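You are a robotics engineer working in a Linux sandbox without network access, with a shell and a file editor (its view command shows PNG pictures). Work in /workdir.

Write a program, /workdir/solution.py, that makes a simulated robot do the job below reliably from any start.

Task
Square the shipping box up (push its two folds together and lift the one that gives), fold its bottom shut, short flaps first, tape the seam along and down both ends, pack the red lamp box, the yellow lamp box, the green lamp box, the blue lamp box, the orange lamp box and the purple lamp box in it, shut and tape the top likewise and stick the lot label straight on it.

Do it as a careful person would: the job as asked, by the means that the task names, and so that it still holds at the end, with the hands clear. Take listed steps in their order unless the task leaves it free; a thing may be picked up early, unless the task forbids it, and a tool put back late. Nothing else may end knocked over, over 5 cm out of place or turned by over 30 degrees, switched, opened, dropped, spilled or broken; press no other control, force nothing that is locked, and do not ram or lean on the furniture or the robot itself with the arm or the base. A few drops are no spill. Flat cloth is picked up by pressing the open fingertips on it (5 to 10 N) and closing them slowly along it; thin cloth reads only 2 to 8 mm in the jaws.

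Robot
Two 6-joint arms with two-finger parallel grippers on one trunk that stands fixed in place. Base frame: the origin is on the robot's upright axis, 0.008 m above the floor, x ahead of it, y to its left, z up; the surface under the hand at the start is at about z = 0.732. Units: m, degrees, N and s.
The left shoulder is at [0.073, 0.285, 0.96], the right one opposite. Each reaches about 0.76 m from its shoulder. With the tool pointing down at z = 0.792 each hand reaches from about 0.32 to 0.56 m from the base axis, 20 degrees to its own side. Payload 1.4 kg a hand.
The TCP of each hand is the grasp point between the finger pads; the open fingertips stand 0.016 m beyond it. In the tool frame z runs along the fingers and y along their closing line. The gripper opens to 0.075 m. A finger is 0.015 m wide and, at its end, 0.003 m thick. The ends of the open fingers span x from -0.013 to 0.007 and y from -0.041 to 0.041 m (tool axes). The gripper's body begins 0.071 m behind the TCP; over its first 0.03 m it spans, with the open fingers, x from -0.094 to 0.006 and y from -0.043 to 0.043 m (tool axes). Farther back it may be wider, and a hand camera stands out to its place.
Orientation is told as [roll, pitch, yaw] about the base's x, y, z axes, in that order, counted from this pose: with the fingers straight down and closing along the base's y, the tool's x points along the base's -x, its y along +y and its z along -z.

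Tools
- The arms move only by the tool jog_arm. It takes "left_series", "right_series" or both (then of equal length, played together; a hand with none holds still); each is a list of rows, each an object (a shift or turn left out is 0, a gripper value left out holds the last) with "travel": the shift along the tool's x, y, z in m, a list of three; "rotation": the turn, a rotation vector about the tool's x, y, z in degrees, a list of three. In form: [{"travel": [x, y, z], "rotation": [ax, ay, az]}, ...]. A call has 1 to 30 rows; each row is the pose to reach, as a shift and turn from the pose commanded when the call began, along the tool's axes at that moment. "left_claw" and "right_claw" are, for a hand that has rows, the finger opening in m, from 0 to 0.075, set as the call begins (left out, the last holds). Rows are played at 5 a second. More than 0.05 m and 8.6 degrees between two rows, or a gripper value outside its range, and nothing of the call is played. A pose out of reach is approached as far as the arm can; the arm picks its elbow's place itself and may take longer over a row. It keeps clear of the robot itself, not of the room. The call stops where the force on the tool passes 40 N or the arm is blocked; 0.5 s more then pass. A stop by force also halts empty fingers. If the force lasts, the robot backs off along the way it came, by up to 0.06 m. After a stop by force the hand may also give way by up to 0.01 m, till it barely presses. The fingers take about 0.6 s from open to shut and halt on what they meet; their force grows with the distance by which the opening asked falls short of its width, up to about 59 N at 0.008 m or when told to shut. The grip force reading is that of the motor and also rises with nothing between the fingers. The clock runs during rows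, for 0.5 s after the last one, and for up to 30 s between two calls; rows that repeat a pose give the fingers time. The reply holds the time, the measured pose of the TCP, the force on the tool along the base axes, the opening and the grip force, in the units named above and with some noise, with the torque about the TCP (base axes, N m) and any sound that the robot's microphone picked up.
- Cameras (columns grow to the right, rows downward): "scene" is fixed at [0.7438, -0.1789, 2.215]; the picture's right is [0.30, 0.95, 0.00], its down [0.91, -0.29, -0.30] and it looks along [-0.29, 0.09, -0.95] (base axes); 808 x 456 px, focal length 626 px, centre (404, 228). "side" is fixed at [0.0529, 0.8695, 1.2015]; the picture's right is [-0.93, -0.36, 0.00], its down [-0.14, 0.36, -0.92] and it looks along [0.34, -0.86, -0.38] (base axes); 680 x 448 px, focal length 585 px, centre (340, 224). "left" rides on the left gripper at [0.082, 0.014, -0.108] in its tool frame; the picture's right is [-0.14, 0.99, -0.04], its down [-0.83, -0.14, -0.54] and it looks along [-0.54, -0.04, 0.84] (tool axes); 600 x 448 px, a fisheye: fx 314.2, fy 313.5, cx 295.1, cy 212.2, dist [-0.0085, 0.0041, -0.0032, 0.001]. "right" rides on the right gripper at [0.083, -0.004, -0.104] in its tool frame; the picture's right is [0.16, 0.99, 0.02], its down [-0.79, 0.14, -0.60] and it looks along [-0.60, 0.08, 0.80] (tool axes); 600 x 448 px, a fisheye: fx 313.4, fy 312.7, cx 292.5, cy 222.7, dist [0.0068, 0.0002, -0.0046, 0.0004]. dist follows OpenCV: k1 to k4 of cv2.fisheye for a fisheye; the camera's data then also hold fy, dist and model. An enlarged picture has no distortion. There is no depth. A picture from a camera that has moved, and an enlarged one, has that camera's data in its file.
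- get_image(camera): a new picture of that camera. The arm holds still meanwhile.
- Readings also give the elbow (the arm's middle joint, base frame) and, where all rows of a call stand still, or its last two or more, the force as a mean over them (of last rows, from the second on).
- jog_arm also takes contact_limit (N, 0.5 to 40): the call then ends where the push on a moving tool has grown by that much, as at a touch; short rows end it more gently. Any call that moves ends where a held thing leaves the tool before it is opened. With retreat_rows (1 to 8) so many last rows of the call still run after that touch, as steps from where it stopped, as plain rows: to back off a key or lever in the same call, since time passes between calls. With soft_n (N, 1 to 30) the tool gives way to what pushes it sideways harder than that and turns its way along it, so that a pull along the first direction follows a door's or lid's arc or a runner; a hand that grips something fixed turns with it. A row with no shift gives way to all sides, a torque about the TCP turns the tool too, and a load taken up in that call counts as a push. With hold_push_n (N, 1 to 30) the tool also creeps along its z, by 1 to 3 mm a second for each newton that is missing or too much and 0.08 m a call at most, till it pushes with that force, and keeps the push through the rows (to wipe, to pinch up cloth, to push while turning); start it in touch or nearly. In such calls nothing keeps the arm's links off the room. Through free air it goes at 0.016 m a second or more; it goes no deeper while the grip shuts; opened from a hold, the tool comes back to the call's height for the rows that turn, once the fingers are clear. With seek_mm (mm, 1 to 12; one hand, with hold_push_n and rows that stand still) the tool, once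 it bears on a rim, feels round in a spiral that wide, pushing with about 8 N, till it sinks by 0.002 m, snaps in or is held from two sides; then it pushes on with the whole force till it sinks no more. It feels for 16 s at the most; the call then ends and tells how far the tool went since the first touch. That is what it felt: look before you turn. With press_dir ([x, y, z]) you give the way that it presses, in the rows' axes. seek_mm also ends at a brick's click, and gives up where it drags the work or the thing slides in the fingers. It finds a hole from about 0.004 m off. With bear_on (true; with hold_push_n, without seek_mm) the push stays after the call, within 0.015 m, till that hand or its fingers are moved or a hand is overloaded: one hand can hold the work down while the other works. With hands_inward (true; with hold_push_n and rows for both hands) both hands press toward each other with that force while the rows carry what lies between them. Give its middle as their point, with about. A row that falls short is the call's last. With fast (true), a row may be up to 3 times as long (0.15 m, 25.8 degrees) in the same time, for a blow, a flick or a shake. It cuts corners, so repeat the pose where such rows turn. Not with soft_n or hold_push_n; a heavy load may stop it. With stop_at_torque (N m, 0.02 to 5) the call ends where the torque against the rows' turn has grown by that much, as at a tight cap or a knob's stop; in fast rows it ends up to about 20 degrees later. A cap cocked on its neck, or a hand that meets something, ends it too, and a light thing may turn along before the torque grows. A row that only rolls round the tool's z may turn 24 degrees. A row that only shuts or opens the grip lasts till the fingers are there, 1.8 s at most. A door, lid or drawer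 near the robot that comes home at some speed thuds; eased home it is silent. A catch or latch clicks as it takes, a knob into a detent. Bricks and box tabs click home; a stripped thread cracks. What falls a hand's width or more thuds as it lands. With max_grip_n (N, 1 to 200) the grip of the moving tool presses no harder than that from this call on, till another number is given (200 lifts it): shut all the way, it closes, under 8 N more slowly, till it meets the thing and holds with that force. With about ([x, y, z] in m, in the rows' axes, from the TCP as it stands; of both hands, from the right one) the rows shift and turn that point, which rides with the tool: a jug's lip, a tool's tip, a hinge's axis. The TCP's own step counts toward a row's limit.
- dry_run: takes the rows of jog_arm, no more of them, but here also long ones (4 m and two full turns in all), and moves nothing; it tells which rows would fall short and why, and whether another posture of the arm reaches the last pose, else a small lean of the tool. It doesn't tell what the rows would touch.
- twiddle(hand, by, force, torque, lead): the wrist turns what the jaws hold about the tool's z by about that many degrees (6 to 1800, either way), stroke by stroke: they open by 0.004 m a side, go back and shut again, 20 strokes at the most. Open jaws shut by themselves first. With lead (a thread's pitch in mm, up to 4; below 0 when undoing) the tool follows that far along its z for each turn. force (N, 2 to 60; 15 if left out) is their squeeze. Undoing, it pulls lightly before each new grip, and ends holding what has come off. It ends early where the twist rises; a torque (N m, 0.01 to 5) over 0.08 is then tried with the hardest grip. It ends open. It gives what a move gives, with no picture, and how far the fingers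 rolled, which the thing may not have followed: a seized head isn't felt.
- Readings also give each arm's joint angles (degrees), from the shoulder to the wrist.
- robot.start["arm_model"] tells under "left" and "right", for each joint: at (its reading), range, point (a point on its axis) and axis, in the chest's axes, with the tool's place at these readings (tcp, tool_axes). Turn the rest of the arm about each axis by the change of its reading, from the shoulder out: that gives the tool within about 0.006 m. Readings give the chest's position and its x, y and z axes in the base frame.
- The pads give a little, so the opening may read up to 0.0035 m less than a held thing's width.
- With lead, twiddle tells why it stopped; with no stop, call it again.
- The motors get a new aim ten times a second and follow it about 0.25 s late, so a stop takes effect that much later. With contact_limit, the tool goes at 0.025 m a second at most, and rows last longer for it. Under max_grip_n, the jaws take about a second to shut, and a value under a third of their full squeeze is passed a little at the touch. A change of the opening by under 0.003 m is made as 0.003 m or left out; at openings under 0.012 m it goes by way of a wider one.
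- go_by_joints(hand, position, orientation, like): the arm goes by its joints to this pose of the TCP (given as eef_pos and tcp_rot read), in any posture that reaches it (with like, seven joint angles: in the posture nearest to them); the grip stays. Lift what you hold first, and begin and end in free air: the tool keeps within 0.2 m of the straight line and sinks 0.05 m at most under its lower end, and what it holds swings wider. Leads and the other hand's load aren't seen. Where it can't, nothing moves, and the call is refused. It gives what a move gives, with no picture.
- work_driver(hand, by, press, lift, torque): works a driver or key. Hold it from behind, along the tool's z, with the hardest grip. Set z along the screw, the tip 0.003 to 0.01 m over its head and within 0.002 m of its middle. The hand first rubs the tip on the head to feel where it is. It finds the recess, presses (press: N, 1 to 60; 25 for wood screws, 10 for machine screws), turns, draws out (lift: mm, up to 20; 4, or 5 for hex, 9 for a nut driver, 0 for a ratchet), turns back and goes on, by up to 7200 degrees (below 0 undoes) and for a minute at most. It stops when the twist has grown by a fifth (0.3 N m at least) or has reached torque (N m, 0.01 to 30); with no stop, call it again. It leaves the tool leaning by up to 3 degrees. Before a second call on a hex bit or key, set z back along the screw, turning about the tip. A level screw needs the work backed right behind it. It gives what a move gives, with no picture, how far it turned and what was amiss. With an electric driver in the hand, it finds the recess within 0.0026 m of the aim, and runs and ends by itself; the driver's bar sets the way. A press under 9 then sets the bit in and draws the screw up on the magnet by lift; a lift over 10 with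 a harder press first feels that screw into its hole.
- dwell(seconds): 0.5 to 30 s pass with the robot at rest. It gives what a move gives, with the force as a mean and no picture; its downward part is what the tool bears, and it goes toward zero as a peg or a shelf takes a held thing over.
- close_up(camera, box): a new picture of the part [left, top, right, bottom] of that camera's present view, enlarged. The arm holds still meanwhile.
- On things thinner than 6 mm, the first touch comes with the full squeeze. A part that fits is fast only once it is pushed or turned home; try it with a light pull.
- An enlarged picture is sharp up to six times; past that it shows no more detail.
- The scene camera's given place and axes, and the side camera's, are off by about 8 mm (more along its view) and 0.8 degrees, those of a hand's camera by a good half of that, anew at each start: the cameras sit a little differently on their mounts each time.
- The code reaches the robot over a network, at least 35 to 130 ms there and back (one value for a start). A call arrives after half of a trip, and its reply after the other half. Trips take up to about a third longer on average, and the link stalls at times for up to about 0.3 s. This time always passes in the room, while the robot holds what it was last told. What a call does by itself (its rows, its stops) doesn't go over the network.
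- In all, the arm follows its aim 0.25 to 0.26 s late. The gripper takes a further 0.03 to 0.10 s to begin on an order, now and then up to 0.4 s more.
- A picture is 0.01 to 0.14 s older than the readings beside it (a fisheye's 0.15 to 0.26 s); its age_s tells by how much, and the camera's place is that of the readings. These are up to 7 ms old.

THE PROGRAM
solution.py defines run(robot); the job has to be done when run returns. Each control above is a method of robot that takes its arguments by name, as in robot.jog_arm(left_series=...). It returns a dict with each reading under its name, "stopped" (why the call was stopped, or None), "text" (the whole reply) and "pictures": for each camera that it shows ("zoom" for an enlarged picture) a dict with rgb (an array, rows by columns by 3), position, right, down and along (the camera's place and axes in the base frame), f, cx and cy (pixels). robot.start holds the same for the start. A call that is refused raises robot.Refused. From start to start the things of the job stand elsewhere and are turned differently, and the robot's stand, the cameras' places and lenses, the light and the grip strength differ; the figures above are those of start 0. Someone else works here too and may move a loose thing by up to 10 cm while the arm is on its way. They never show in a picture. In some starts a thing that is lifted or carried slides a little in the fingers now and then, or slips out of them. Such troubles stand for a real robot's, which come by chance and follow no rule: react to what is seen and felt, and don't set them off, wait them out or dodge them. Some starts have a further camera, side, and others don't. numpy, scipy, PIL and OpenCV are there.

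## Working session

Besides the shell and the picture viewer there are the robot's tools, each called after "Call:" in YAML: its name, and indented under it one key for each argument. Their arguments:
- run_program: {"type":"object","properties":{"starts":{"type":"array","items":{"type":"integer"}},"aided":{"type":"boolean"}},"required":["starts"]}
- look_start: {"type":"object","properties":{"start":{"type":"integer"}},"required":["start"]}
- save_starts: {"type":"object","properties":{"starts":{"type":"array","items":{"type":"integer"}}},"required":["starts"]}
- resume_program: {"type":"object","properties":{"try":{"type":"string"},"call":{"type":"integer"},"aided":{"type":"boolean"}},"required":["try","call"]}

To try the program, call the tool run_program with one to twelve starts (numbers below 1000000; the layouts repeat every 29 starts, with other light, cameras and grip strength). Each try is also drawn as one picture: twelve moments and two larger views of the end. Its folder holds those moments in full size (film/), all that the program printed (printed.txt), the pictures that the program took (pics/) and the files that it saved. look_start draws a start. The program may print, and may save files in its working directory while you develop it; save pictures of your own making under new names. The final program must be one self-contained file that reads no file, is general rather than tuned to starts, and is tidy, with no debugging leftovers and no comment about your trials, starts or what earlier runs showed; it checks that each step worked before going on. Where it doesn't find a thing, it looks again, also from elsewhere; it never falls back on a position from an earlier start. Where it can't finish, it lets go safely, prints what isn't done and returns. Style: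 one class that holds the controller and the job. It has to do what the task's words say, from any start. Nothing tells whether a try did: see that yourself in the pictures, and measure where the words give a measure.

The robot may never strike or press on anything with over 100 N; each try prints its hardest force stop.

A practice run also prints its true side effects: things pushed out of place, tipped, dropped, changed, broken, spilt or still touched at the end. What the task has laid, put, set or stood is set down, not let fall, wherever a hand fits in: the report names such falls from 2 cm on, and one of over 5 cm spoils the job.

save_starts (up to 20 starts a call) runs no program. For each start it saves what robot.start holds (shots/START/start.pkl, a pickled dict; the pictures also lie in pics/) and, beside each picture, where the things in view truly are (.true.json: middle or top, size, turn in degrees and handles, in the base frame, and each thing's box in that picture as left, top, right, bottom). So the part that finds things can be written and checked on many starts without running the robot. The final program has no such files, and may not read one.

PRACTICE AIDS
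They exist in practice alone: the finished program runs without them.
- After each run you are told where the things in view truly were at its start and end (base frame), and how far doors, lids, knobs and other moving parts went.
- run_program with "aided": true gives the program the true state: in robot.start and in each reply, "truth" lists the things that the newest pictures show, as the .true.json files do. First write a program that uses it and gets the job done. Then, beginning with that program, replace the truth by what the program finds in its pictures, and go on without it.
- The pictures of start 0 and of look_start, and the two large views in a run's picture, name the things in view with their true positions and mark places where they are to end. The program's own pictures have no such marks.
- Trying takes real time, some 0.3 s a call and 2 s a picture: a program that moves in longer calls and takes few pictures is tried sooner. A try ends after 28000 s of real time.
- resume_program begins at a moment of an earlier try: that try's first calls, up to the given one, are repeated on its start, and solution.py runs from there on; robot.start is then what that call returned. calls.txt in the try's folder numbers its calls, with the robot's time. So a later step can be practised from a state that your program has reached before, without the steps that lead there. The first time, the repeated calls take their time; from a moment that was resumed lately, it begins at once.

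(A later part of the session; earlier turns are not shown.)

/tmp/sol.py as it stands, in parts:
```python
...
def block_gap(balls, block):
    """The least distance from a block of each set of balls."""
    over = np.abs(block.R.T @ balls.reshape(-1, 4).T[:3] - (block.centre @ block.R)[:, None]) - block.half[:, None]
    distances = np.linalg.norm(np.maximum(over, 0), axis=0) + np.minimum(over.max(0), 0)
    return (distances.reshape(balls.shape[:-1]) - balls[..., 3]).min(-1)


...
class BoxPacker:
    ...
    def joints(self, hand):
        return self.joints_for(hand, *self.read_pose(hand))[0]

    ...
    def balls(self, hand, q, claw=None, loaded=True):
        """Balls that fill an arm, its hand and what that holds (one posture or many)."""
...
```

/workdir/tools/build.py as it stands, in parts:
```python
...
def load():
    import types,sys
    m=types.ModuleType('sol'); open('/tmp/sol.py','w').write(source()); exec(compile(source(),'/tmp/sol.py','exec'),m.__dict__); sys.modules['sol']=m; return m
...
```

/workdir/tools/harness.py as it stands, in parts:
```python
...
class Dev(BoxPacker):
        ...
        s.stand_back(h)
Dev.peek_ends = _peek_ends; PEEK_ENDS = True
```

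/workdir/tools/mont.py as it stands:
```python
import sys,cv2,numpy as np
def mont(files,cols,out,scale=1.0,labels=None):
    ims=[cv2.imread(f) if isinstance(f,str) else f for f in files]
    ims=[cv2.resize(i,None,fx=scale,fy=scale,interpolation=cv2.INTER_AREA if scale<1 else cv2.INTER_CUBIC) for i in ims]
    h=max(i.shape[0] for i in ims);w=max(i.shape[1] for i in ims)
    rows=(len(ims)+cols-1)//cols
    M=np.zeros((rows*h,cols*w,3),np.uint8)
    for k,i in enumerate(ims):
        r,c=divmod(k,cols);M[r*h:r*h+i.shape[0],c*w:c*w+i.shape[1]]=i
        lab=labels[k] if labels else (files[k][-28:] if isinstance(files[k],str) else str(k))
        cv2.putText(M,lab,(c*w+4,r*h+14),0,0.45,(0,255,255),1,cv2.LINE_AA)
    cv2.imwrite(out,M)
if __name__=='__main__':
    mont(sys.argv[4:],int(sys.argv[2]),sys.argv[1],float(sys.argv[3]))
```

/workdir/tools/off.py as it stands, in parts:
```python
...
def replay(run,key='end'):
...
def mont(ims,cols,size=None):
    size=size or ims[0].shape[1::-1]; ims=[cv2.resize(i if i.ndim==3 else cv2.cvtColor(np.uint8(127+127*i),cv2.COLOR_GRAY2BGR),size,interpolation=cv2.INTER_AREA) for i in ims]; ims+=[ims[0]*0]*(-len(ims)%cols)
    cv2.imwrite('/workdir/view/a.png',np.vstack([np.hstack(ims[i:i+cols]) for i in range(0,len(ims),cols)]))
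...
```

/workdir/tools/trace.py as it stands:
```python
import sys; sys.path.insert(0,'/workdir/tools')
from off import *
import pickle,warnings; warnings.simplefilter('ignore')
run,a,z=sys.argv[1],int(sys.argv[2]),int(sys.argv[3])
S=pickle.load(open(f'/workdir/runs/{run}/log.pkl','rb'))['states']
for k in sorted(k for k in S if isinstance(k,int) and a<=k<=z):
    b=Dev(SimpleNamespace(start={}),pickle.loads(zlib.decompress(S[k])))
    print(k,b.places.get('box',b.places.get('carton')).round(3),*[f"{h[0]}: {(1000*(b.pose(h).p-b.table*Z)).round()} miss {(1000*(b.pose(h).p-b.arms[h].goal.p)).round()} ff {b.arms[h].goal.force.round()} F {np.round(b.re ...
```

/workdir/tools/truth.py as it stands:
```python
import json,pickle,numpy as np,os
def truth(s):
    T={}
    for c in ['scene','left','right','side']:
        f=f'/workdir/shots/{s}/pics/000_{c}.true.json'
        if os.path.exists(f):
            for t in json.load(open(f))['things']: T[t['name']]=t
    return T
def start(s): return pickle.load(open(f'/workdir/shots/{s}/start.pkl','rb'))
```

```bash
cd /workdir; ls runs/120_start22/pics | grep -n '27[5-9]\|28[0-3]'; F=""; for r in 12 14 20 22 26 3 4 8; do for n in $(grep ENDPIC runs/120_start$r/out.txt | awk '{print $NF}'); do F="$F $(ls runs/120_start$r/pics/$(printf %03d $n)_zoom.png)"; done; done; ./py tools/mont.py view/a.png 8 0.42 $F
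```

```text
139:278_left.json
140:278_left.png
141:279_zoom.json
142:279_zoom.pngls: cannot access 'runs/120_start12/pics/254_zoom.png': No such file or directory
ls: cannot access 'runs/120_start12/pics/258_zoom.png': No such file or directory
ls: cannot access 'runs/120_start12/pics/504_zoom.png': No such file or directory
ls: cannot access 'runs/120_start12/pics/508_zoom.png': No such file or directory
ls: cannot access 'runs/120_start14/pics/238_zoom.png': No such file or directory
ls: cannot access 'runs/120_start14/pics/242_zoom.png': No such file or directory
ls: cannot access 'runs/120_start14/pics/493_zoom.png': No such file or directory
ls: cannot access 'runs/120_start14/pics/497_zoom.png': No such file or directory
ls: cannot access 'runs/120_start20/pics/282_zoom.png': No such file or directory
ls: cannot access 'runs/120_start20/pics/286_zoom.png': No such file or directory
ls: cannot access 'runs/120_start20/pics/531_zoom.png': No such file or directory
ls: cannot access 'runs/120_start20/pics/535_zoom.png': No such file or directory
ls: cannot access 'runs/120_start22/pics/277_zoom.png': No such file or directory
ls: cannot access 'runs/120_start22/pics/281_zoom.png': No such file or directory
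ls: cannot access 'runs/120_start22/pics/535_zoom.png': No such file or directory
ls: cannot access 'runs/120_start22/pics/539_zoom.png': No such file or directory
ls: cannot access 'runs/120_start26/pics/266_zoom.png': No such file or directory
ls: cannot access 'runs/120_start26/pics/496_zoom.png': No such file or directory
ls: cannot access 'runs/120_start26/pics/500_zoom.png': No such file or directory
ls: cannot access 'runs/120_start3/pics/238_zoom.png': No such file or directory
ls: cannot access 'runs/120_start3/pics/242_zoom.png': No such file or directory
ls: cannot access 'runs/120_start3/pics/482_zoom.png': No such file or directory
ls: cannot access 'runs/120_start3/pics/486_zoom.png': No such file or directory
ls: cannot access 'runs/120_start4/pics/274_zoom.png': No such file or directory
ls: cannot access 'runs/120_start4/pics/550_zoom.png': No such file or directory
ls: cannot access 'runs/120_start4/pics/554_zoom.png': No such file or directory
ls: cannot access 'runs/120_start8/pics/234_zoom.png': No such file or directory
ls: cannot access 'runs/120_start8/pics/488_zoom.png': No such file or directory
ls: cannot access 'runs/120_start8/pics/492_zoom.png': No such file or directory
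```

View /workdir/view/a.png

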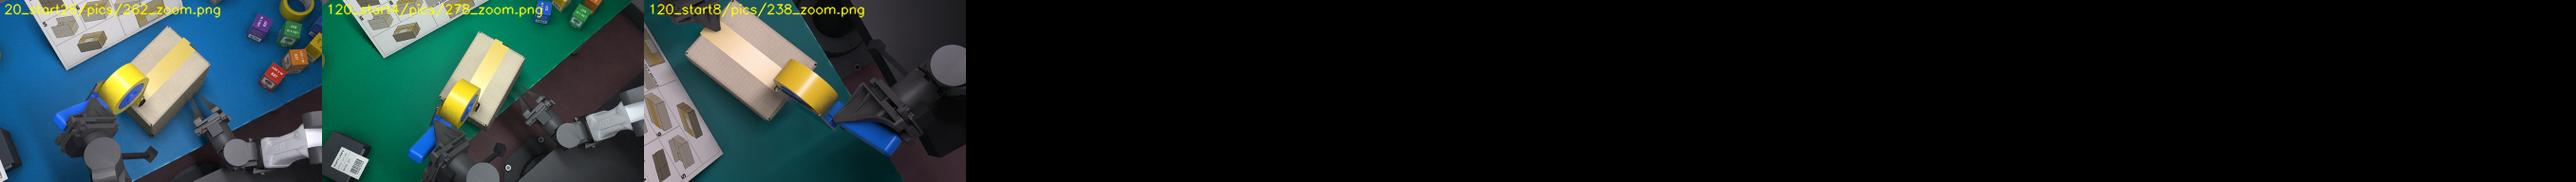

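```bash
cd /workdir; sed -n 270,284p runs/120_start22/calls.txt | cut -c1-150; grep -n "def replay" -A22 tools/off.py
```

```text
270 552.0 s get_image
271 553.8 s jog_arm
272 554.6 s jog_arm
273 556.0 s jog_arm
274 557.8 s jog_arm
275 562.6 s jog_arm
276 563.7 s dwell
277 563.8 s close_up
278 566.4 s jog_arm
279 568.9 s jog_arm
280 570.0 s dwell
281 570.2 s close_up
282 572.6 s jog_arm
283 575.0 s jog_arm
284 577.4 s jog_arm
5:def replay(run,key='end'):
6-    d,n,st=dev.getstate(run,key); b=Dev(SimpleNamespace(start={}),pickle.loads(zlib.decompress(st)))
7-    if not hasattr(b,"card"): b.card=dict.fromkeys(b.lenses,b.colours["card"])
8-    V=_unpack(pickle.load(open(d+'/log.pkl','rb'))['views'])
9-    F=sorted([f for f in glob.glob(d+'/pics/*.png') if '/000_' not in f],key=lambda f:int(f.split('/')[-1].split('_')[0]))[-len(V):]
10-    for v,f in zip(V,F):
11-        v.watched=getattr(v,'watched',v.camera); v.rgb=cv2.imread(f)[...,::-1].copy()
12-        if not hasattr(v,'postures'): c=Dev(SimpleNamespace(start={}),pickle.loads(zlib.decompress(dev.getstate(run,v.n)[2]))); v.postures=[(h,c.joints(h),.075) for h in HANDS]
13-    return b,V
14-def draw(b,v,solids,im=None,col=(0,0,255)):
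15-    im=v.rgb[...,::-1].copy() if im is None else im; _,w,n=b.outline(v,solids,3)
16-    for p in b.project(v,w@np.vstack(solids)): cv2.circle(im,tuple(np.round(p).astype(int).tolist()),1,col,-1)
17-    return im
18-def mont(ims,cols,size=None):
19-    size=size or ims[0].shape[1::-1]; ims=[cv2.resize(i if i.ndim==3 else cv2.cvtColor(np.uint8(127+127*i),cv2.COLOR_GRAY2BGR),size,interpolation=cv2.INTER_AREA) for i in ims]; ims+=[ims[0]*0]*(-len(ims)%cols)
20-    cv2.imwrite('/workdir/view/a.png',np.vstack([np.hstack(ims[i:i+cols]) for i in range(0,len(ims),cols)]))
21-import truth as T
22-def shot(n):
23-    """a packer on a saved start whose looks give the start pictures"""
24-    import dry2
25-    b=Dev(dry2.Fake(T.start(n))); b.truth=T.truth(n); b.table=min(t['foot_top_z'][0] for t in b.truth.values() if 'foot_top_z' in t)
26-    return b
27-def calibrated(run):
```

```bash
cd /workdir; cat > tools/endpics.py <<'E'
import sys,glob,re
from off import *
ims=[]
for d in sorted(glob.glob(f'/workdir/runs/{sys.argv[1]}_*')):
    ns=[int(x) for x in re.findall(r'ENDPIC (\d+)',open(d+'/out.txt').read())]
    if not ns: continue
    b,V=replay(d.split('/')[-1])
    for v in V:
        if v.n in ns:
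            im=v.rgb[...,::-1].copy(); cv2.putText(im,f'{d[-2:]} {v.n}',(5,30),0,1,(0,255,255),2); ims.append(im)
mont(ims,8,(250,187))
E
cd tools; ../py endpics.py 120
```

```text
(no output)
```

View /workdir/view/a.png

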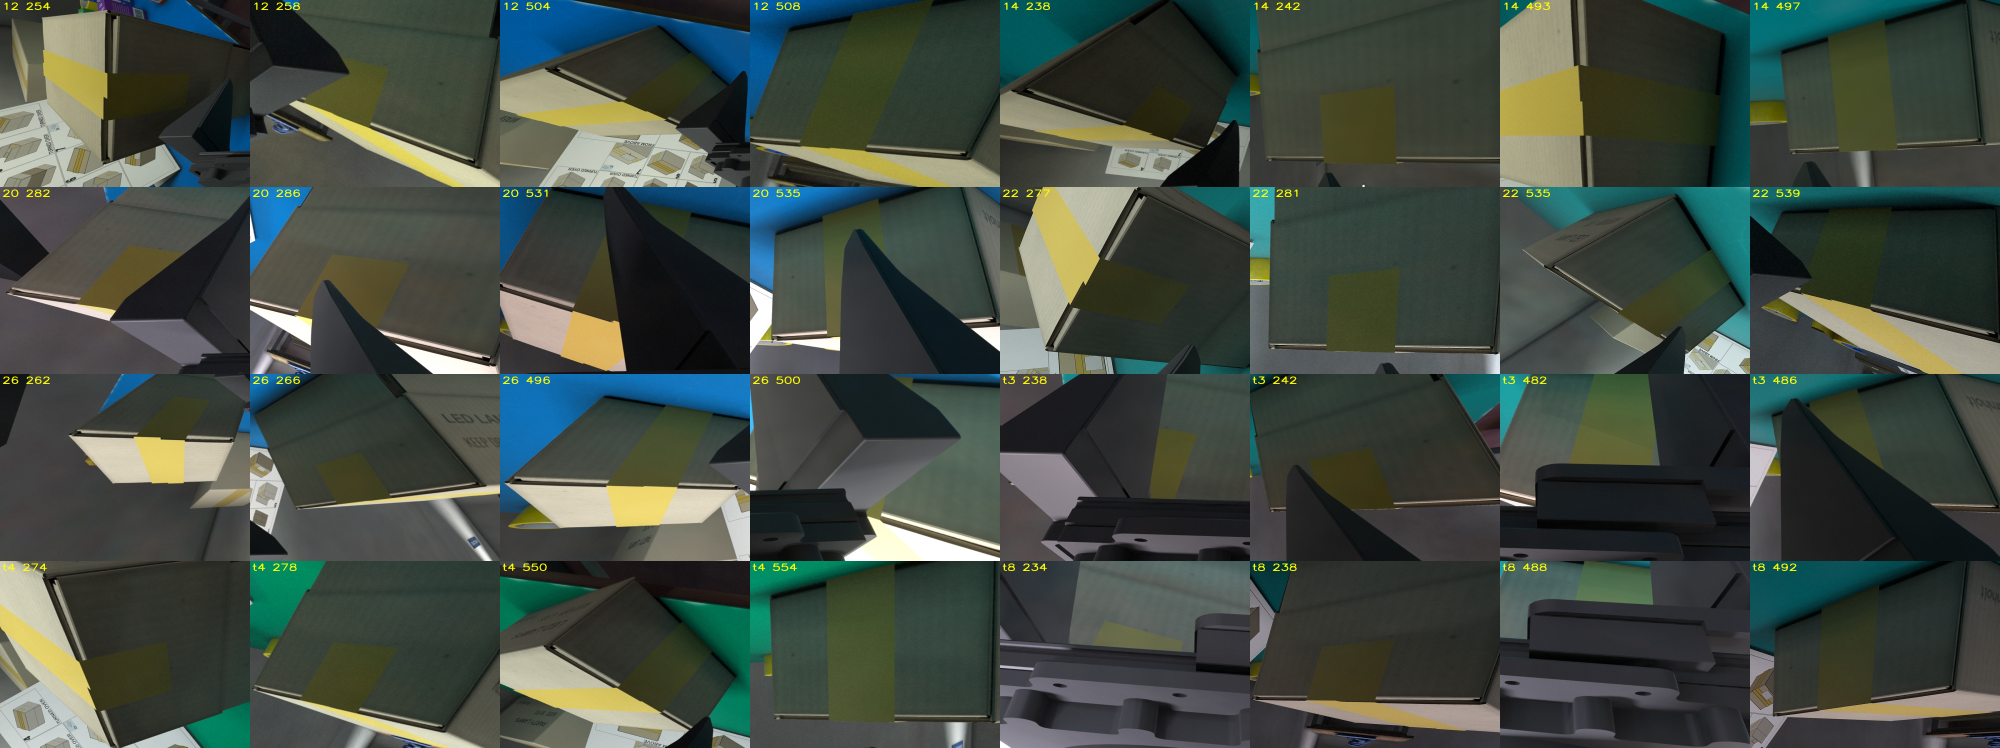

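```bash
cd /workdir/tools; sed -i 's/PEEK_ENDS = True/PEEK_ENDS = False/' harness.py; cat > /tmp/c35.py <<'E'
import sys,glob; sys.path.insert(0,'/workdir/tools')
from off import *
for d in sorted(glob.glob('/workdir/runs/11[67]_*')+glob.glob('/workdir/runs/120_*')):
    L=pickle.load(open(d+'/log.pkl','rb'))['states']; best=(9,)
    if 's3' not in L: continue
    for n,st in L.items():
        if not isinstance(n,int) or not L['s3']<=n<=L['s3']+4: continue
        b=Dev(SimpleNamespace(start={}),pickle.loads(zlib.decompress(st)))
        B=b.balls('left',b.joints('left'))[8:]; g=block_gap(B[:,None],b.obstacles['robot'][1]); i=g.argmin()
        best=min(best,(round(g[i],3),n,i+8,B[i].round(3).tolist(),b.places['carton'].round(2).tolist()))
    print(d[-11:],*best)
E
../py /tmp/c35.py | sort -k2 -n | head -14; grep '!!' ../runs/120_start10/out.txt; grep -h -i "body" -r ../runs/*/out.txt | cut -c1-200 | sort | uniq -c | sort -rn | head
```

```text
120_start10 0.032 134 18 [0.055, 0.08, 0.976, 0.031] [0.4, 0.09, -91.56, 92.8]
/117_start6 0.037 122 8 [0.088, 0.099, 1.158, 0.064] [0.44, 0.06, -84.28, 92.06]
/120_start3 0.037 123 8 [0.097, 0.077, 1.151, 0.064] [0.46, 0.06, -77.89, 93.48]
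/120_start8 0.037 120 17 [0.065, 0.054, 1.001, 0.028] [0.41, 0.07, -94.03, 88.7]
/117_start1 0.039 125 8 [0.089, 0.102, 1.157, 0.064] [0.44, 0.05, -88.0, 91.76]
/120_start4 0.042 160 8 [0.082, 0.117, 1.158, 0.064] [0.44, 0.07, -90.57, 89.76]
116_start19 0.042 123 8 [0.09, 0.105, 1.154, 0.064] [0.45, 0.06, -87.43, 93.38]
116_start24 0.046 125 14 [0.077, 0.084, 1.0, 0.039] [0.42, 0.13, -76.33, 90.89]
116_start27 0.046 124 18 [0.076, 0.063, 0.94, 0.031] [0.41, 0.16, -77.24, 84.82]
120_start14 0.046 123 8 [0.099, 0.098, 1.148, 0.064] [0.45, 0.05, -89.9, 91.13]
/117_start9 0.047 120 8 [0.093, 0.111, 1.171, 0.064] [0.44, 0.12, -75.3, 91.09]
120_start12 0.048 140 8 [0.094, 0.11, 1.162, 0.064] [0.45, 0.08, -82.35, 91.27]
116_start21 0.049 120 14 [0.087, 0.062, 1.015, 0.039] [0.4, 0.2, -67.62, 91.11]
117_start25 0.053 132 18 [0.081, 0.074, 0.936, 0.031] [0.42, 0.15, -78.37, 90.7]
[132] !! stopped in row 28 (left hand): the arm was blocked (arm near the robot's body); the commanded pose is now the measured one
      1 right hand would fall short: row 17, 18, 19, 20, 21, 22, 23, 24, 25, 26, 27, 28, 29, 30 (row 17: the arm would meet the robot's body; short by 0.004 m and 0.0 degrees; no clear posture reaches the las
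      1 [191] !! right hand out of reach, approached as far as the arm can: row 16 (row 16: the arm would meet the robot's body; short by 0.009 m and 0.0 degrees)
      1 [18] !! left hand out of reach, approached as far as the arm can: row 12 (row 12: the arm would meet the robot's body; short by 0.009 m and 7.0 degrees)
      1 [132] !! stopped in row 28 (left hand): the arm was blocked (arm near the robot's body); the commanded pose is now the measured one
      1 RuntimeError: a move was cut short: stopped in row 28 (left hand): the arm was blocked (arm near the robot's body); the commanded pose is now the measured one
      1 !!!! SHORT ["right hand out of reach, approached as far as the arm can: row 28 (row 28: the arm would meet the robot's body; short by 0.012 m and 1.0 degrees)"]/tmp/c35.py:8: DeprecationWarning: Pickle, copy, and deepcopy support will be removed from itertools in Python 3.14.
  b=Dev(SimpleNamespace(start={}),pickle.loads(zlib.decompress(st)))
```

```bash
cd /workdir; cat src/60_flaps.py src/65_tape.py
```

```text
    # ------------------------------------------------------------------ shutting the flaps

    def on_box(self, goal, place=None):
        """An aim that is given from the middle of the box's rim, in the base frame."""
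        place = self.places["box"] if place is None else place
        R = spin(place[2] * Z)
        return Aim(vec(*place[:2], self.table + self.rim) + R @ goal.p, *(R @ part for part in goal[1:]))

    def work(self, ways, step=0.01, turn=6, claws=None):
        """Like move, for aims on the box."""
        self.move({hand: [self.on_box(goal) for goal in way] for hand, way in ways.items()}, step, turn, claws)

    def fold(self, ways, flaps, highest=0.008, step=0.01):
        """Like work, to fold the flaps to these angles. It tells whether the first hand got down and the box stayed."""
        hand, before = next(iter(ways)), self.places["box"]
        self.work(ways, step, 4)
        self.flaps = flaps
        self.follow_box()
        miss, moved = self.pose(hand).p - self.arms[hand].goal.p, (self.places["box"] - before)[:2]
        P("   miss", hand, (1000 * miss @ spin(self.places["box"][2] * Z)).round())
        self.short(str(flaps))
        return -0.014 < miss[2] < highest and np.linalg.norm(moved) < highest + 0.014

    @staticmethod
    def slant(flap, slope, skew):
        """Tool axes with the side of the shut fingers sloping down over a flap, and skewed along its crease."""
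        under = -mix(slope, Z, flap.outward)
        R = frame(mix(FINGER_TAPER, mix(skew, mix(slope, flap.outward, -Z), flap.along), under), under)
        return R if R[:, 0] @ flap.along < 0 else R @ spin(180 * Z)

    def on_edge(self, flap, angle, force, up=0):
        """A sloping finger that presses straight down on a flap's edge folds it without pushing the box away."""
        edge = flap.crease + FLAP * mix(angle, Z, -flap.outward) + up * Z
        tip = edge + 0.027 * mix(flap.slope, flap.outward, -Z) + 0.003 * mix(flap.slope, Z, flap.outward)
        return aim(tip, self.slant(flap, flap.slope, flap.skew), -force * mix(10 * (angle < 48), Z, flap.outward), edge)

    def on_face(self, flap, angle, force, slope, skew, up=0):
        tip = flap.crease + 0.054 * mix(angle, Z, -flap.outward) + (BOARD + up) * Z
        return aim(tip, self.slant(flap, slope, skew), -force * Z)

    @staticmethod
    def bar(lean, force, along=0.02, up=0.002, swing=0):
        """The right fingertips on the back flap. As they lean over, the fingers lie across the front flap too."""
        R, point = spin(-swing * (Y + Z)) @ frame(mix(lean, -Z, Y), -X), vec(along, 0.022, up)
        return aim(point - 0.005 * R[:, 0], R, -force * Z, point)

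    def flap_strokes(self):
        """The ways of the hands that shut the flaps."""
        def short(flap):
            steps = (0, 0, 0.04), (0, 0, 0.005), (4, 8), (14, 11.5), (29, 9), (44, 7), (60, 5.5)
            return ([self.on_edge(flap, *step) for step in steps]
                    + [self.on_face(flap, angle, 5, slope, 16) for angle, slope in ((78, 43), (92, 54), (over, 58))])

        def off_short(flap):
            return [self.on_face(flap, *step) for step in ((75, 2, 58, 16), (55, 0, 58, 25), (45, 0, 58, 30, 0.01), (45, 0, 50, 35, 0.06))]

        def wing(angle, tilt, force=0, at=0, off=ZERO):
            R = spin(6 * Z) @ spin(27 * X) @ frame(mix(tilt, -Z, -X), Y)
            point = left.crease + 0.062 * mix(angle, Z, X) + vec(0, (28 - tilt) / 2500, 0.003) + off
            return aim(point + 0.008 * R[:, 0], R, -force * Z, vec(at, *point[1:]))

        right, left = Flap(vec(0.112, 0, -BOARD), X, Y, 25, 32), Flap(vec(-0.112, 0, -BOARD), -X, Y, 25, 32)
        back, front = Flap(vec(-0.068, 0.077, 0), Y, X, 20, 55), Flap(vec(-0.068, -0.077, 0), -Y, X, 25, 55)
        long = (0, 0, 0.04), (0, 0, 0.005), (5, 10), (15, 15), (30, 13), (47, 11)
        over = 108 if self.rim == ON_FLAPS else 100
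        return SimpleNamespace(
            short={"left": short(right), "right": short(left)}, off_short={"left": off_short(right), "right": off_short(left)},
            both=[wing(55, 30, off=0.05 * Z), wing(55, 25, off=0.005 * Z), wing(60, 25, 2, -0.05), wing(80, 25, 3.5, -0.05),
                  wing(90, 28, 4.5, -0.035), wing(92, 34, 5.5, -0.015), wing(92, 39, 6.3, -0.008)],
            off_both=[wing(88, 41, off=vec(*off)) for off in (ZERO, (0.012, -0.012, 0.03), (0.08, -0.035, 0.1))],
            back=[self.on_edge(back, *step) for step in long],
            back_on=[self.on_edge(back, angle, 12) for angle in (50, 55, 62)],
            back_down=[self.on_edge(back, 72, 13), self.on_face(back, 85, 12, 30, 52), self.on_face(back, 92, 12, 45, 48)],
            off_back=[self.on_face(back, 90, 0, 48, 48), self.on_face(back, 80, 0, 45, 50, 0.02), self.on_edge(back, 20, 0, 0.05)],
            hold=[self.bar(38, 0, 0.04, 0.1), self.bar(29, 0, up=0.04), self.bar(25, 0, up=0.004), self.bar(25, 11)],
            front=[self.on_edge(front, *step) for step in (*long, (65, 10))]
            + [self.on_face(front, 80, 9, 42, 52), self.on_face(front, 92, 9, 55, 48)],
            bar=[self.bar(lean, 11) for lean in (35, 50, 65, 80)],
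            off_front=[self.on_face(front, angle, 0, 55, 48, up) for angle, up in ((90, 0), (80, 0.02), (80, 0.1))])

    def crease_short_flap(self, hand, strokes):
        """Folds the short flap that lies across from a hand in so far that it springs only part way back."""
        self.approach("box", lambda place: {hand: self.on_box(strokes.short[hand][0], place)})
        folded = self.fold({hand: strokes.short[hand]}, (0, 56, 0, 56 * (hand == "right")))
        self.work({hand: strokes.off_short[hand]}, 0.015)
        return folded

    def hold_short_flaps(self, strokes):
        """Lays the side of the right hand across both short flaps."""
        self.approach("box", lambda place: {"right": self.on_box(strokes.both[0], place)})
        if self.fold({"right": strokes.both}, (0, 90, 0, 90)):
            return True
        self.work({"right": strokes.both[2::-1]})
        self.flaps = 0, 56, 0, 56
        return False

    def shut_flaps(self):
        """Folds the short flaps in and the long ones over them. The right hand stays on to hold these down."""
        strokes = self.flap_strokes()
        self.insist(partial(self.crease_short_flap, "left", strokes), "the right flap doesn't fold")
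        self.stand_back("left")
        self.insist(partial(self.crease_short_flap, "right", strokes), "the left flap doesn't fold")
        self.insist(partial(self.hold_short_flaps, strokes), "the short flaps don't stay down")
        self.travel("left", self.on_box(strokes.back[0]), 0)
        self.expect(self.fold({"left": strokes.back}, (0, 90, 40, 90), 0.02), "the back flap doesn't fold")
        self.work({"left": strokes.back_on, "right": strokes.off_both}, 0.015)
        self.expect(self.fold({"left": strokes.back_down}, (0, 90, 90, 90), 0.02, 0.008), "the back flap doesn't go down")
        self.travel("right", self.on_box(strokes.hold[0]), 0.02)
        self.work({"right": strokes.hold}, 0.012)
        self.work({"left": strokes.off_back}, 0.015)
        self.follow_box()
        self.travel("left", self.on_box(strokes.front[0]))
        self.expect(self.fold({"left": strokes.front}, (90, 90, 90, 90), 0.014), "the front flap doesn't fold")
        self.work({"right": strokes.bar}, 0.015)
        self.work({"left": strokes.off_front, "right": [self.bar(80, 17)] * 3}, 0.015)

    # ------------------------------------------------------------------ taping

    def tape_strokes(self, hold):
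        """The ways of the gun's roller: up the right wall, along the seam, down the left wall, and away to cut."""
        def roller(along, up, lean, force=ZERO, across=0):
            R, point = frame(-Y, mix(lean, X, Z)), vec(along, across, up)
            return aim(point + R @ (hold.p - ROLLER), R @ hold.R, force, point)

        def astride(out, up, force=ZERO):
            inward = mix(45, -Z, -X)
            return aim(vec(LENGTH / 2 + BOARD + out, 0, up) + 0.015 * inward, frame(mix(28, inward, Y), X - Z) @ spin(180 * Z), force)

        def lifted(lean, *off):
            return shifted(self.bar(lean, 0, 0.01, 0.016, 16), vec(*off))

        steeper, end = (6, -0.05) if self.rim == ON_BOTTOM else (0, -0.058)  # the top's tape ends where the bottom's does
        return SimpleNamespace(
            across=[roller(-0.2, 0.07, 35), roller(0.15, 0.07, 32), roller(0.15, 0, 22)],
            start=[roller(0.145, -0.025, 14), roller(0.138, -0.044, 14), roller(0.126, -0.044, 14)],
            up=[roller(0.114, up, 14, -7.5 * X) for up in (-0.044, end - 0.003, -0.008)],
            onto=[roller(0.127, 0.004, 15), roller(0.118, 0.027, 16)],
            press=[roller(0.09, 0.025, 11), roller(0.087, 0.013, 10)]
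            + [roller(along, 0.013, 10, -10 * Z) for along in (0.087, 0.087, 0.097, 0.097, 0.083)],
            along=[roller(along, 0.013, lean, -8 * Z) for along, lean in ((0.078, 18), (0.06, 22), (0.02, 28), (-0.09, 28))]
            + [roller(-0.09, 0.013, 42, -8 * Z)],
            over=[roller(-0.1, 0.013, 45, -7 * Z), roller(-0.106, 0.016, 48), roller(-0.138, 0.014, 50),
                  roller(-0.138, -0.01, 51), roller(-0.131, -0.028, 52)],
            down=[roller(-0.126, up, 52, 7.5 * X - pull * Z) for up, pull in ((-0.026, 0), (-0.014, 0), (-0.024, 1.5), (end, 1.5))],
            off=[roller(-0.126, end, 52), roller(-0.145, -0.053, 45), roller(-0.16, -0.055, 25)],
            cut=[roller(along, -0.06, 40, across=0.03) for along in (-0.18, -0.2, -0.22, -0.24)],
            hold=[self.bar(80, 19, swing=13)],
            give_way=[self.bar(82, 0, swing=16), lifted(84, 0, 0, 0), lifted(84 - steeper, -0.01, -0.115, 0),
                      lifted(84 - 2 * steeper, 0.017, -0.124, -0.04)],
            hold_end=[astride(0.025, 0.03), astride(-0.001, 0.004), astride(-0.001, 0, -2 * X - 12 * Z)])

    def taping_ease(self, place, hold):
        """Like ease, for the left hand's reach to both ends and for the right arm's distance from it and from the trunk."""
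        def commanded(hand, goal):
            arm, q = self.arms[hand], self.posture(hand, goal)[0]
            return self.balls(hand, q + self.give(hand, q, goal) - arm.offsets, 0.02, False) - (*arm.shift, 0)

        strokes = self.tape_strokes(hold)
        holding, aside, *aims = (self.on_box(goal, place) for goal in (
            strokes.hold[0], strokes.give_way[-1], strokes.start[1], *strokes.up[1:], strokes.press[2], strokes.down[-1]))
        room = min(self.room("left", goal) for goal in aims[1:])
        if room < -6:
            return room
        holder = commanded("right", holding)
        gaps = [ball_gap(commanded("left", goal), holder) for goal in aims[:4]]
        gaps.append(block_gap(commanded("right", aside)[8:], self.obstacles["robot"][0]) + 0.008)
        return min(1, (room + 3) / 12, (min(gaps) - 0.018) / 0.018)

    def work_place(self):
        """Where the box can best be shut and taped."""
        def score(numbers):
            place = vec(*numbers, 90)
            lane = rod(*(self.on_box(aim(vec(along, 0, -0.06), DOWN), place).p for along in (-0.25, 0.16)), 0.03)
            free = min(1, self.gap(wire(self.standing_box(place)[::3]), apart) / 0.03, self.on_map(self.inland, place) / 0.02 - 4,
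                       self.gap(lane, (*apart, "gun")) / 0.005)
            rooms = vec(*(self.room(hand, self.on_box(goal, place)) for hand, goal in hardest))
            taping = min(max(self.taping_ease(place + drift + spread, hold) for hold in self.gun_holds(True))
                         for spread in ((0.004, -0.005, 3, 0), (-0.004, 0.004, -3, 0)))
            return 2 * free + np.minimum(rooms / 10, 0.8).sum() + 2 * taping - np.abs(numbers - (0.435, 0.05, -72)) @ (2, 2, 0.005)

        strokes, apart = self.flap_strokes(), ("carton", "box", "table")
        drift = (-0.005, -0.005, 1, 0) if self.rim == ON_FLAPS else (0.006, -0.022, 8, 0)  # as the flaps are folded
        hardest = [("right", goal) for goal in (strokes.short["right"][-1], *strokes.both[2::4], strokes.hold[-1])]
        hardest += [("left", goal) for goal in (*strokes.short["left"][2::6], strokes.front[3])]
        return vec(*self.choose(score, [(0.41, 0.5), (-0.05, 0.14), (-88, -60)], 10, 6), 90)

    def unroll(self, ways):
        """Like work. It tells how often tape was heard to come off the roll, and 0 if it was heard to part."""
        before = len(self.heard)
        self.work(ways, 0.006)
        return self.heard[before:].count("rip") * ("snap" not in self.heard[before:])

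    def roller_miss(self):
        """How far the roller stands from its aim, along the box's axes."""
        arm, pose = self.arms["left"], self.pose("left")
        return (pose.p - arm.goal.p + (pose.R - arm.goal.R) @ arm.load.point) @ spin(self.places["box"][2] * Z)

    def aligned_strokes(self):
        """The strokes for the present hold, shifted across the seam by what the scene camera sees the roll stand off."""
        def shape(shift):
            return [roll + shift @ spin(self.places["box"][2] * Z).T]

        hold, pose = self.present_hold(), self.pose("left")
        rim = HUB + 0.0545 * mix(np.arange(0, 360, 15)[:, None], X, Y)
        roll = pose.p + (np.vstack([rim - 0.024 * Z, rim + 0.024 * Z]) - hold.p) @ hold.R @ pose.R.T
        view = self.look("scene", self.patch(roll.mean(0), 0.12, 0.12, 0.12).reshape(-1, 3))
        view.watched = "left"
        shift, met = self.fit([view], [self.only_hue(view, "yellow")], shape, ZERO, (0.008, 0.008, 0.002), (24, 12, 5))
        P("   roll", (1000 * shift).round(1), round(met, 2))
        return self.tape_strokes(shifted(hold, 1.4 * shift[1] * (met > 0.3) * Z))

    def roll_on_wall(self, way, holding):
        """Presses the roller on while the right hand backs the box, and rolls it along the wall where that is felt to be.

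        It tells whether the tape was heard to stick well down the wall.
        """
        def eased(goal, share):
            return {"left": [Aim(*goal[:2], share * goal.force, share * goal.moment)],
                    "right": [holding._replace(force=holding.force - 0.67 * share * goal.force * X)]}

        def height():
            pose = self.pose("left")
            return (pose.p + pose.R @ self.arms["left"].load.point)[2] - self.table - self.rim

        for share in (0.3, 0.65, 1):
            self.work(eased(way[0], share))
        P("   press", (1000 * self.roller_miss()).round(), (1000 * (self.pose("right").p - self.arms["right"].goal.p) @ spin(self.places["box"][2] * Z)).round(), self.heard.count("rip"))
        place, stuck = self.places["box"], False
        felt = vec(*self.roller_miss()[0] * mix(place[2], X, Y), 0)
        self.note("box", place + felt)
        for goal in self.between({"left": way}, 0.0105, 6, {"left": way[0]})["left"]:
            before = height()
            if self.unroll(eased(goal, 1)) and (before + height()) / 2 < -0.028:
                stuck = True
        for share in (0.5, 0):
            self.work(eased(way[-1], share))
        self.note("box", place + felt / 2)
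        return stuck

    def tape_right_end(self):
        """Starts the tape on the right wall and rolls it over the edge. It tells whether the tape stuck all the way."""
        strokes, aside = self.aligned_strokes(), 0
        self.work({"left": strokes.start})
        if self.roll_on_wall(strokes.up, strokes.hold[-1]):
            cuts = self.heard.count("snap")
            self.work({"left": strokes.onto}, 0.006)
            for _ in range(3):
                stuck = self.unroll({"left": [goal._replace(p=goal.p - aside * Y) for goal in strokes.press]})
                _, aside, above = self.roller_miss()
                if stuck and above > -0.012 and self.heard.count("snap") == cuts:
                    return strokes
            self.work({"left": strokes.press[1::-1]})
        self.work({"left": [shifted(strokes.across[1], 0.04 * Z), strokes.across[2]]}, 0.015)
        self.follow_box()
        return None

    def tape_left_end(self):
        """Rolls the tape from the seam's end down the left wall. It tells whether the tape stuck."""
        strokes = self.aligned_strokes()
        self.work({"left": strokes.over})
        if self.roll_on_wall(strokes.down, strokes.hold_end[-1]):
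            return True
        self.work({"left": [strokes.off[1], *strokes.over[:0:-1], shifted(strokes.along[-1], 0.01 * (X + Z)), strokes.along[-1]]})
        return False

    def cut_tape(self, strokes):
        """Draws the gun off the left wall till its blade is heard to part the tape."""
        cuts = self.heard.count("snap")
        self.work({"left": strokes.off})
        for goal in strokes.cut:
            if self.heard.count("snap") == cuts:
                self.work({"left": [goal]})
        return self.heard.count("snap") > cuts

    def lay_strip(self):
        """Tapes the seam and both ends while the right hand holds the box. It tells whether the strip went on in one piece."""
        def ease(hold):
            return 3 * self.taping_ease(self.places["box"], hold) + max(0, self.gun_ease(self.places["gun"], hold))

        self.stand_back("left")
        self.follow_box()
        hold = max(self.gun_holds(True), key=ease)
        P("   taping ease", self.taping_ease(self.places["box"], hold), hold.R[2, 2])
        if self.gun_ease(self.places["gun"], hold) < 0.5:
            self.shift_gun(self.parking_place(hold))
        strokes = self.tape_strokes(hold)
        if np.linalg.norm(self.pose("right").p - self.on_box(strokes.hold[0]).p) > 0.06:
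            self.travel("right", self.on_box(strokes.give_way[1]), 0.02)
        self.work({"right": strokes.hold})
        self.follow_box()
        self.take_gun(hold)
        self.travel("left", self.on_box(strokes.across[0]))
        self.work({"left": strokes.across}, 0.03)
        strokes = self.insist(self.tape_right_end, "the tape doesn't stick on the right end", 4)
        cuts = self.heard.count("snap")
        self.work({"right": strokes.give_way}, 0.015)
        stuck = self.unroll({"left": strokes.along}) > 3
        self.follow_box()
        self.travel("right", self.on_box(strokes.hold_end[0]), 0.035)
        self.work({"right": strokes.hold_end})
        self.insist(self.tape_left_end, "the tape doesn't stick on the left end")
        whole = self.heard[:-2].count("snap") == cuts
        cut = self.cut_tape(strokes)
        self.work({"right": strokes.hold_end[::-1]}, claws={"right": 0.04})
        self.stand_back("right")
        self.set_down("left", self.places["gun"], 0.05)
        self.peek_ends()
        return stuck and whole and cut
```

```bash
cd /workdir; ls runs/120_start10 runs/120_start10/film; ./py tools/trace.py 120_start10 128 136 2>/dev/null | cut -c1-220; ./py tools/mont.py view/a.png 2 1 $(ls runs/120_start10/film/* | tail -2)
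```

```text
runs/120_start10:
calls.txt
film
film.png
log.pkl
out.txt
pics
printed.txt
solution.py

runs/120_start10/film:
00_0s.png
01_15s.png
02_26s.png
03_46s.png
04_66s.png
05_89s.png
06_104s.png
07_130s.png
08_157s.png
09_202s.png
10_229s.png
11_275s.png
128 [  0.395   0.103 -89.8    90.   ] l: [392. 238.  30.] miss [-2. -1. -2.] ff [0. 0. 0.] F [ 1.  1. -2.] r: [394. -49. 167.] miss [-1. -0. -5.] ff [0. 0. 0.] F [ 0.  2. -1.]
129 [  0.395   0.103 -89.8    90.   ] l: [227. 405. 292.] miss [ 2. -0. -4.] ff [0. 0. 0.] F [ 1. -0. -1.] r: [394. -49. 167.] miss [-1. -0. -5.] ff [0. 0. 0.] F [-0.  1. -1.]
130 [  0.395   0.103 -89.8    90.   ] l: [227. 404. 292.] miss [ 1. -1. -4.] ff [0. 0. 0.] F [-0.  0. -2.] r: [ 249. -252.  292.] miss [ 2. -1. -1.] ff [0. 0. 0.] F [2. 1. 1.]
131 [  0.397   0.086 -91.56   92.801] l: [227. 404. 292.] miss [ 1. -1. -4.] ff [0. 0. 0.] F [-0.  0. -2.] r: [ 249. -252.  292.] miss [ 2. -1. -1.] ff [0. 0. 0.] F [2. 1. 1.]
134 [  0.397   0.086 -91.56   92.801] l: [240.  79. 193.] miss [ 0. -0. -0.] ff [0. 0. 0.] F [-0.  0. -0.] r: [ 246. -250.  291.] miss [-1.  0. -2.] ff [0. 0. 0.] F [ 0.  1. -1.]
```

View /workdir/view/a.png

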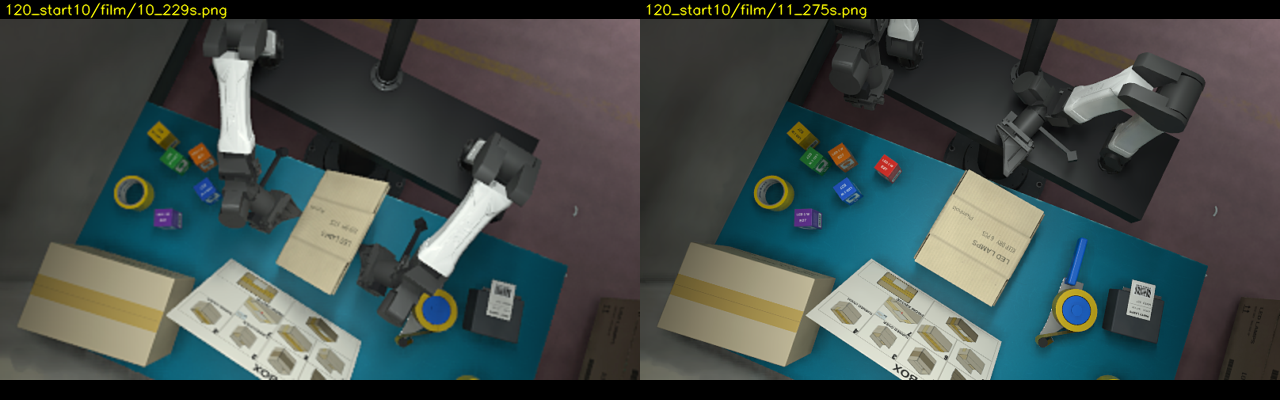

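```bash
cd /workdir; grep -H "AGAIN\|FALLEN" runs/11[67]_*/out.txt runs/120_*/out.txt | sed 's/runs.//; s/.out.txt//' | cut -c1-110; grep -h "squaring place" runs/117_*/out.txt runs/120_*/out.txt | cut -c18-80 | awk '{printf "%s; ", $0} END {print ""}' | sed 's/\([0-9]\.[0-9][0-9][0-9]\)[0-9]*/\1/g; s/  */ /g'; sed -n '/== .* s2/,$p' runs/120_start23/out.txt | cut -c1-170 | head -30
```

```text
116_start18:   AGAIN: the tape doesn't stick on the right end
116_start20:   AGAIN: the carton doesn't open
116_start22:   AGAIN: the tape doesn't stick on the right end
116_start22:   AGAIN: the tape doesn't stick on the right end
116_start22:   AGAIN: the tape doesn't stick on the right end
116_start24:   FALLEN ('left', 'gun') [0.3621 0.4848 0.8134]
116_start26:   AGAIN: the tape doesn't stick on the right end
117_start16:   AGAIN: the tape doesn't stick on the right end
117_start22: 85 95 99 68 57 50 42 34   AGAIN: the tape doesn't stick on the left end
117_start22: 96 105 111 77 68 59 52 51   AGAIN: the tape doesn't stick on the left end
117_start22: 108 117 123 89 79 70 61 53   AGAIN: the tape doesn't stick on the left end
117_start25:   AGAIN: the short flaps don't stay down
117_start4:   AGAIN: the carton doesn't open
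117_start4: 105 112 119 87 76 68 59 52   AGAIN: the tape doesn't stick on the left end
117_start4: 118 125 130 98 88 80 72 64   AGAIN: the tape doesn't stick on the left end
117_start4: 129 136 141 110 100 90 82 73   AGAIN: the tape doesn't stick on the left end
117_start5:   AGAIN: the tape doesn't stick on the right end
120_start12:   FALLEN ('left', 'gun') [0.5041 0.2313 0.8106]
120_start23:   AGAIN: the carton doesn't open
120_start23:   AGAIN: the carton doesn't open
 [ 0.430 0.088 -79.531] 2.823; [ 0.402 0.147 -87.429] 1.723; [ 0.392 0.100 -88.159] 2.679; [ 0.428 0.098 -78.534] 2.807; [ 0.437 0.069 -85.512] 2.851; [ 0.451 0.142 -74.240] 2.696; [ 0.397 0.222 -67.052] 2.278; [ 0.405 0.205 -68.331] 2.502; [ 0.400 0.195 -68.439] 2.519; [ 0.431 0.142 -76.475] 2.727; [ 0.477 0.237 -60.278] 2.487; [ 0.414 0.193 -66.064] 2.519; [ 0.451 0.099 -80.154] 2.785; [ 0.479 0.212 -65.478] 2.553; [ 0.471 0.212 -65.062] 2.556; [ 0.482 0.198 -60.658] 2.560; [ 0.395 0.197 -71.972 ] 1.950; [ 0.397 0.169 -78.046 ] 1.917; [ 0.430 0.094 -80.473 ] 2.820; [ 0.438 0.081 -73.431] 2.792; [ 0.448 0.141 -87.882 ] -9.100; [ 0.465 0.106 -93.046] -9.100; [ 0.434 0.086 -87.942] -9.100; [ 0.430 0.071 -87.323] -9.100; [ 0.408 0.077 -92.567] 2.760; 
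== [91] t=166.2 s2
   done: lay the tape gun ready cpu 21
   squaring place [  0.4792   0.212  -65.4786] 2.5538844100280933
fold 0.0009
26 0.0422
[  0.4863   0.2113 -68.0846] None
  [123] squared T: [0.405, 0.322, 0.751] -69.0 0 in [0.359, 0.304, 0.828] th [9.7] bb=0 fb=0 ft=0 lb=0 lt=0
   AGAIN: the carton doesn't open
   squaring place [  0.4719   0.2125 -65.0627] 2.556975374543072
   AGAIN: the carton doesn't open
   squaring place [  0.4829   0.1986 -60.6587] 2.560007340463038
ABORT e 2173, in run
    try: main(s)
         ~~~~^^^
  File "solution.py", line 2190, in main
    t=time.process_time(); s.see_through(step); s.done=i+1; s.mark(f's{i+1}'); P('   done:',what,'cpu',round(time.process_time()-t))
                           ~~~~~~~~~~~~~^^^^^^
  File "solution.py", line 2067, in see_through
    return step()
  File "solution.py", line 395, in insist
    result = attempt()
  File "solution.py", line 1427, in square_up
    self.slide_carton(best)
    ~~~~~~~~~~~~~~~~~^^^^^^
  File "solution.py", line 1362, in slide_carton
    hold = self.reach_folds(lambda: hold_of(self.choose(score, [(-10, 22), (-25, 10), (-0.115, 0.04)], 8, 6)))
  File "solution.py", line 1342, in reach_folds
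    place = self.locate("carton", "left")
  File "solution.py", line 1042, in locate
    raise RuntimeError(f"the {title(name)} isn't to be seen")
```

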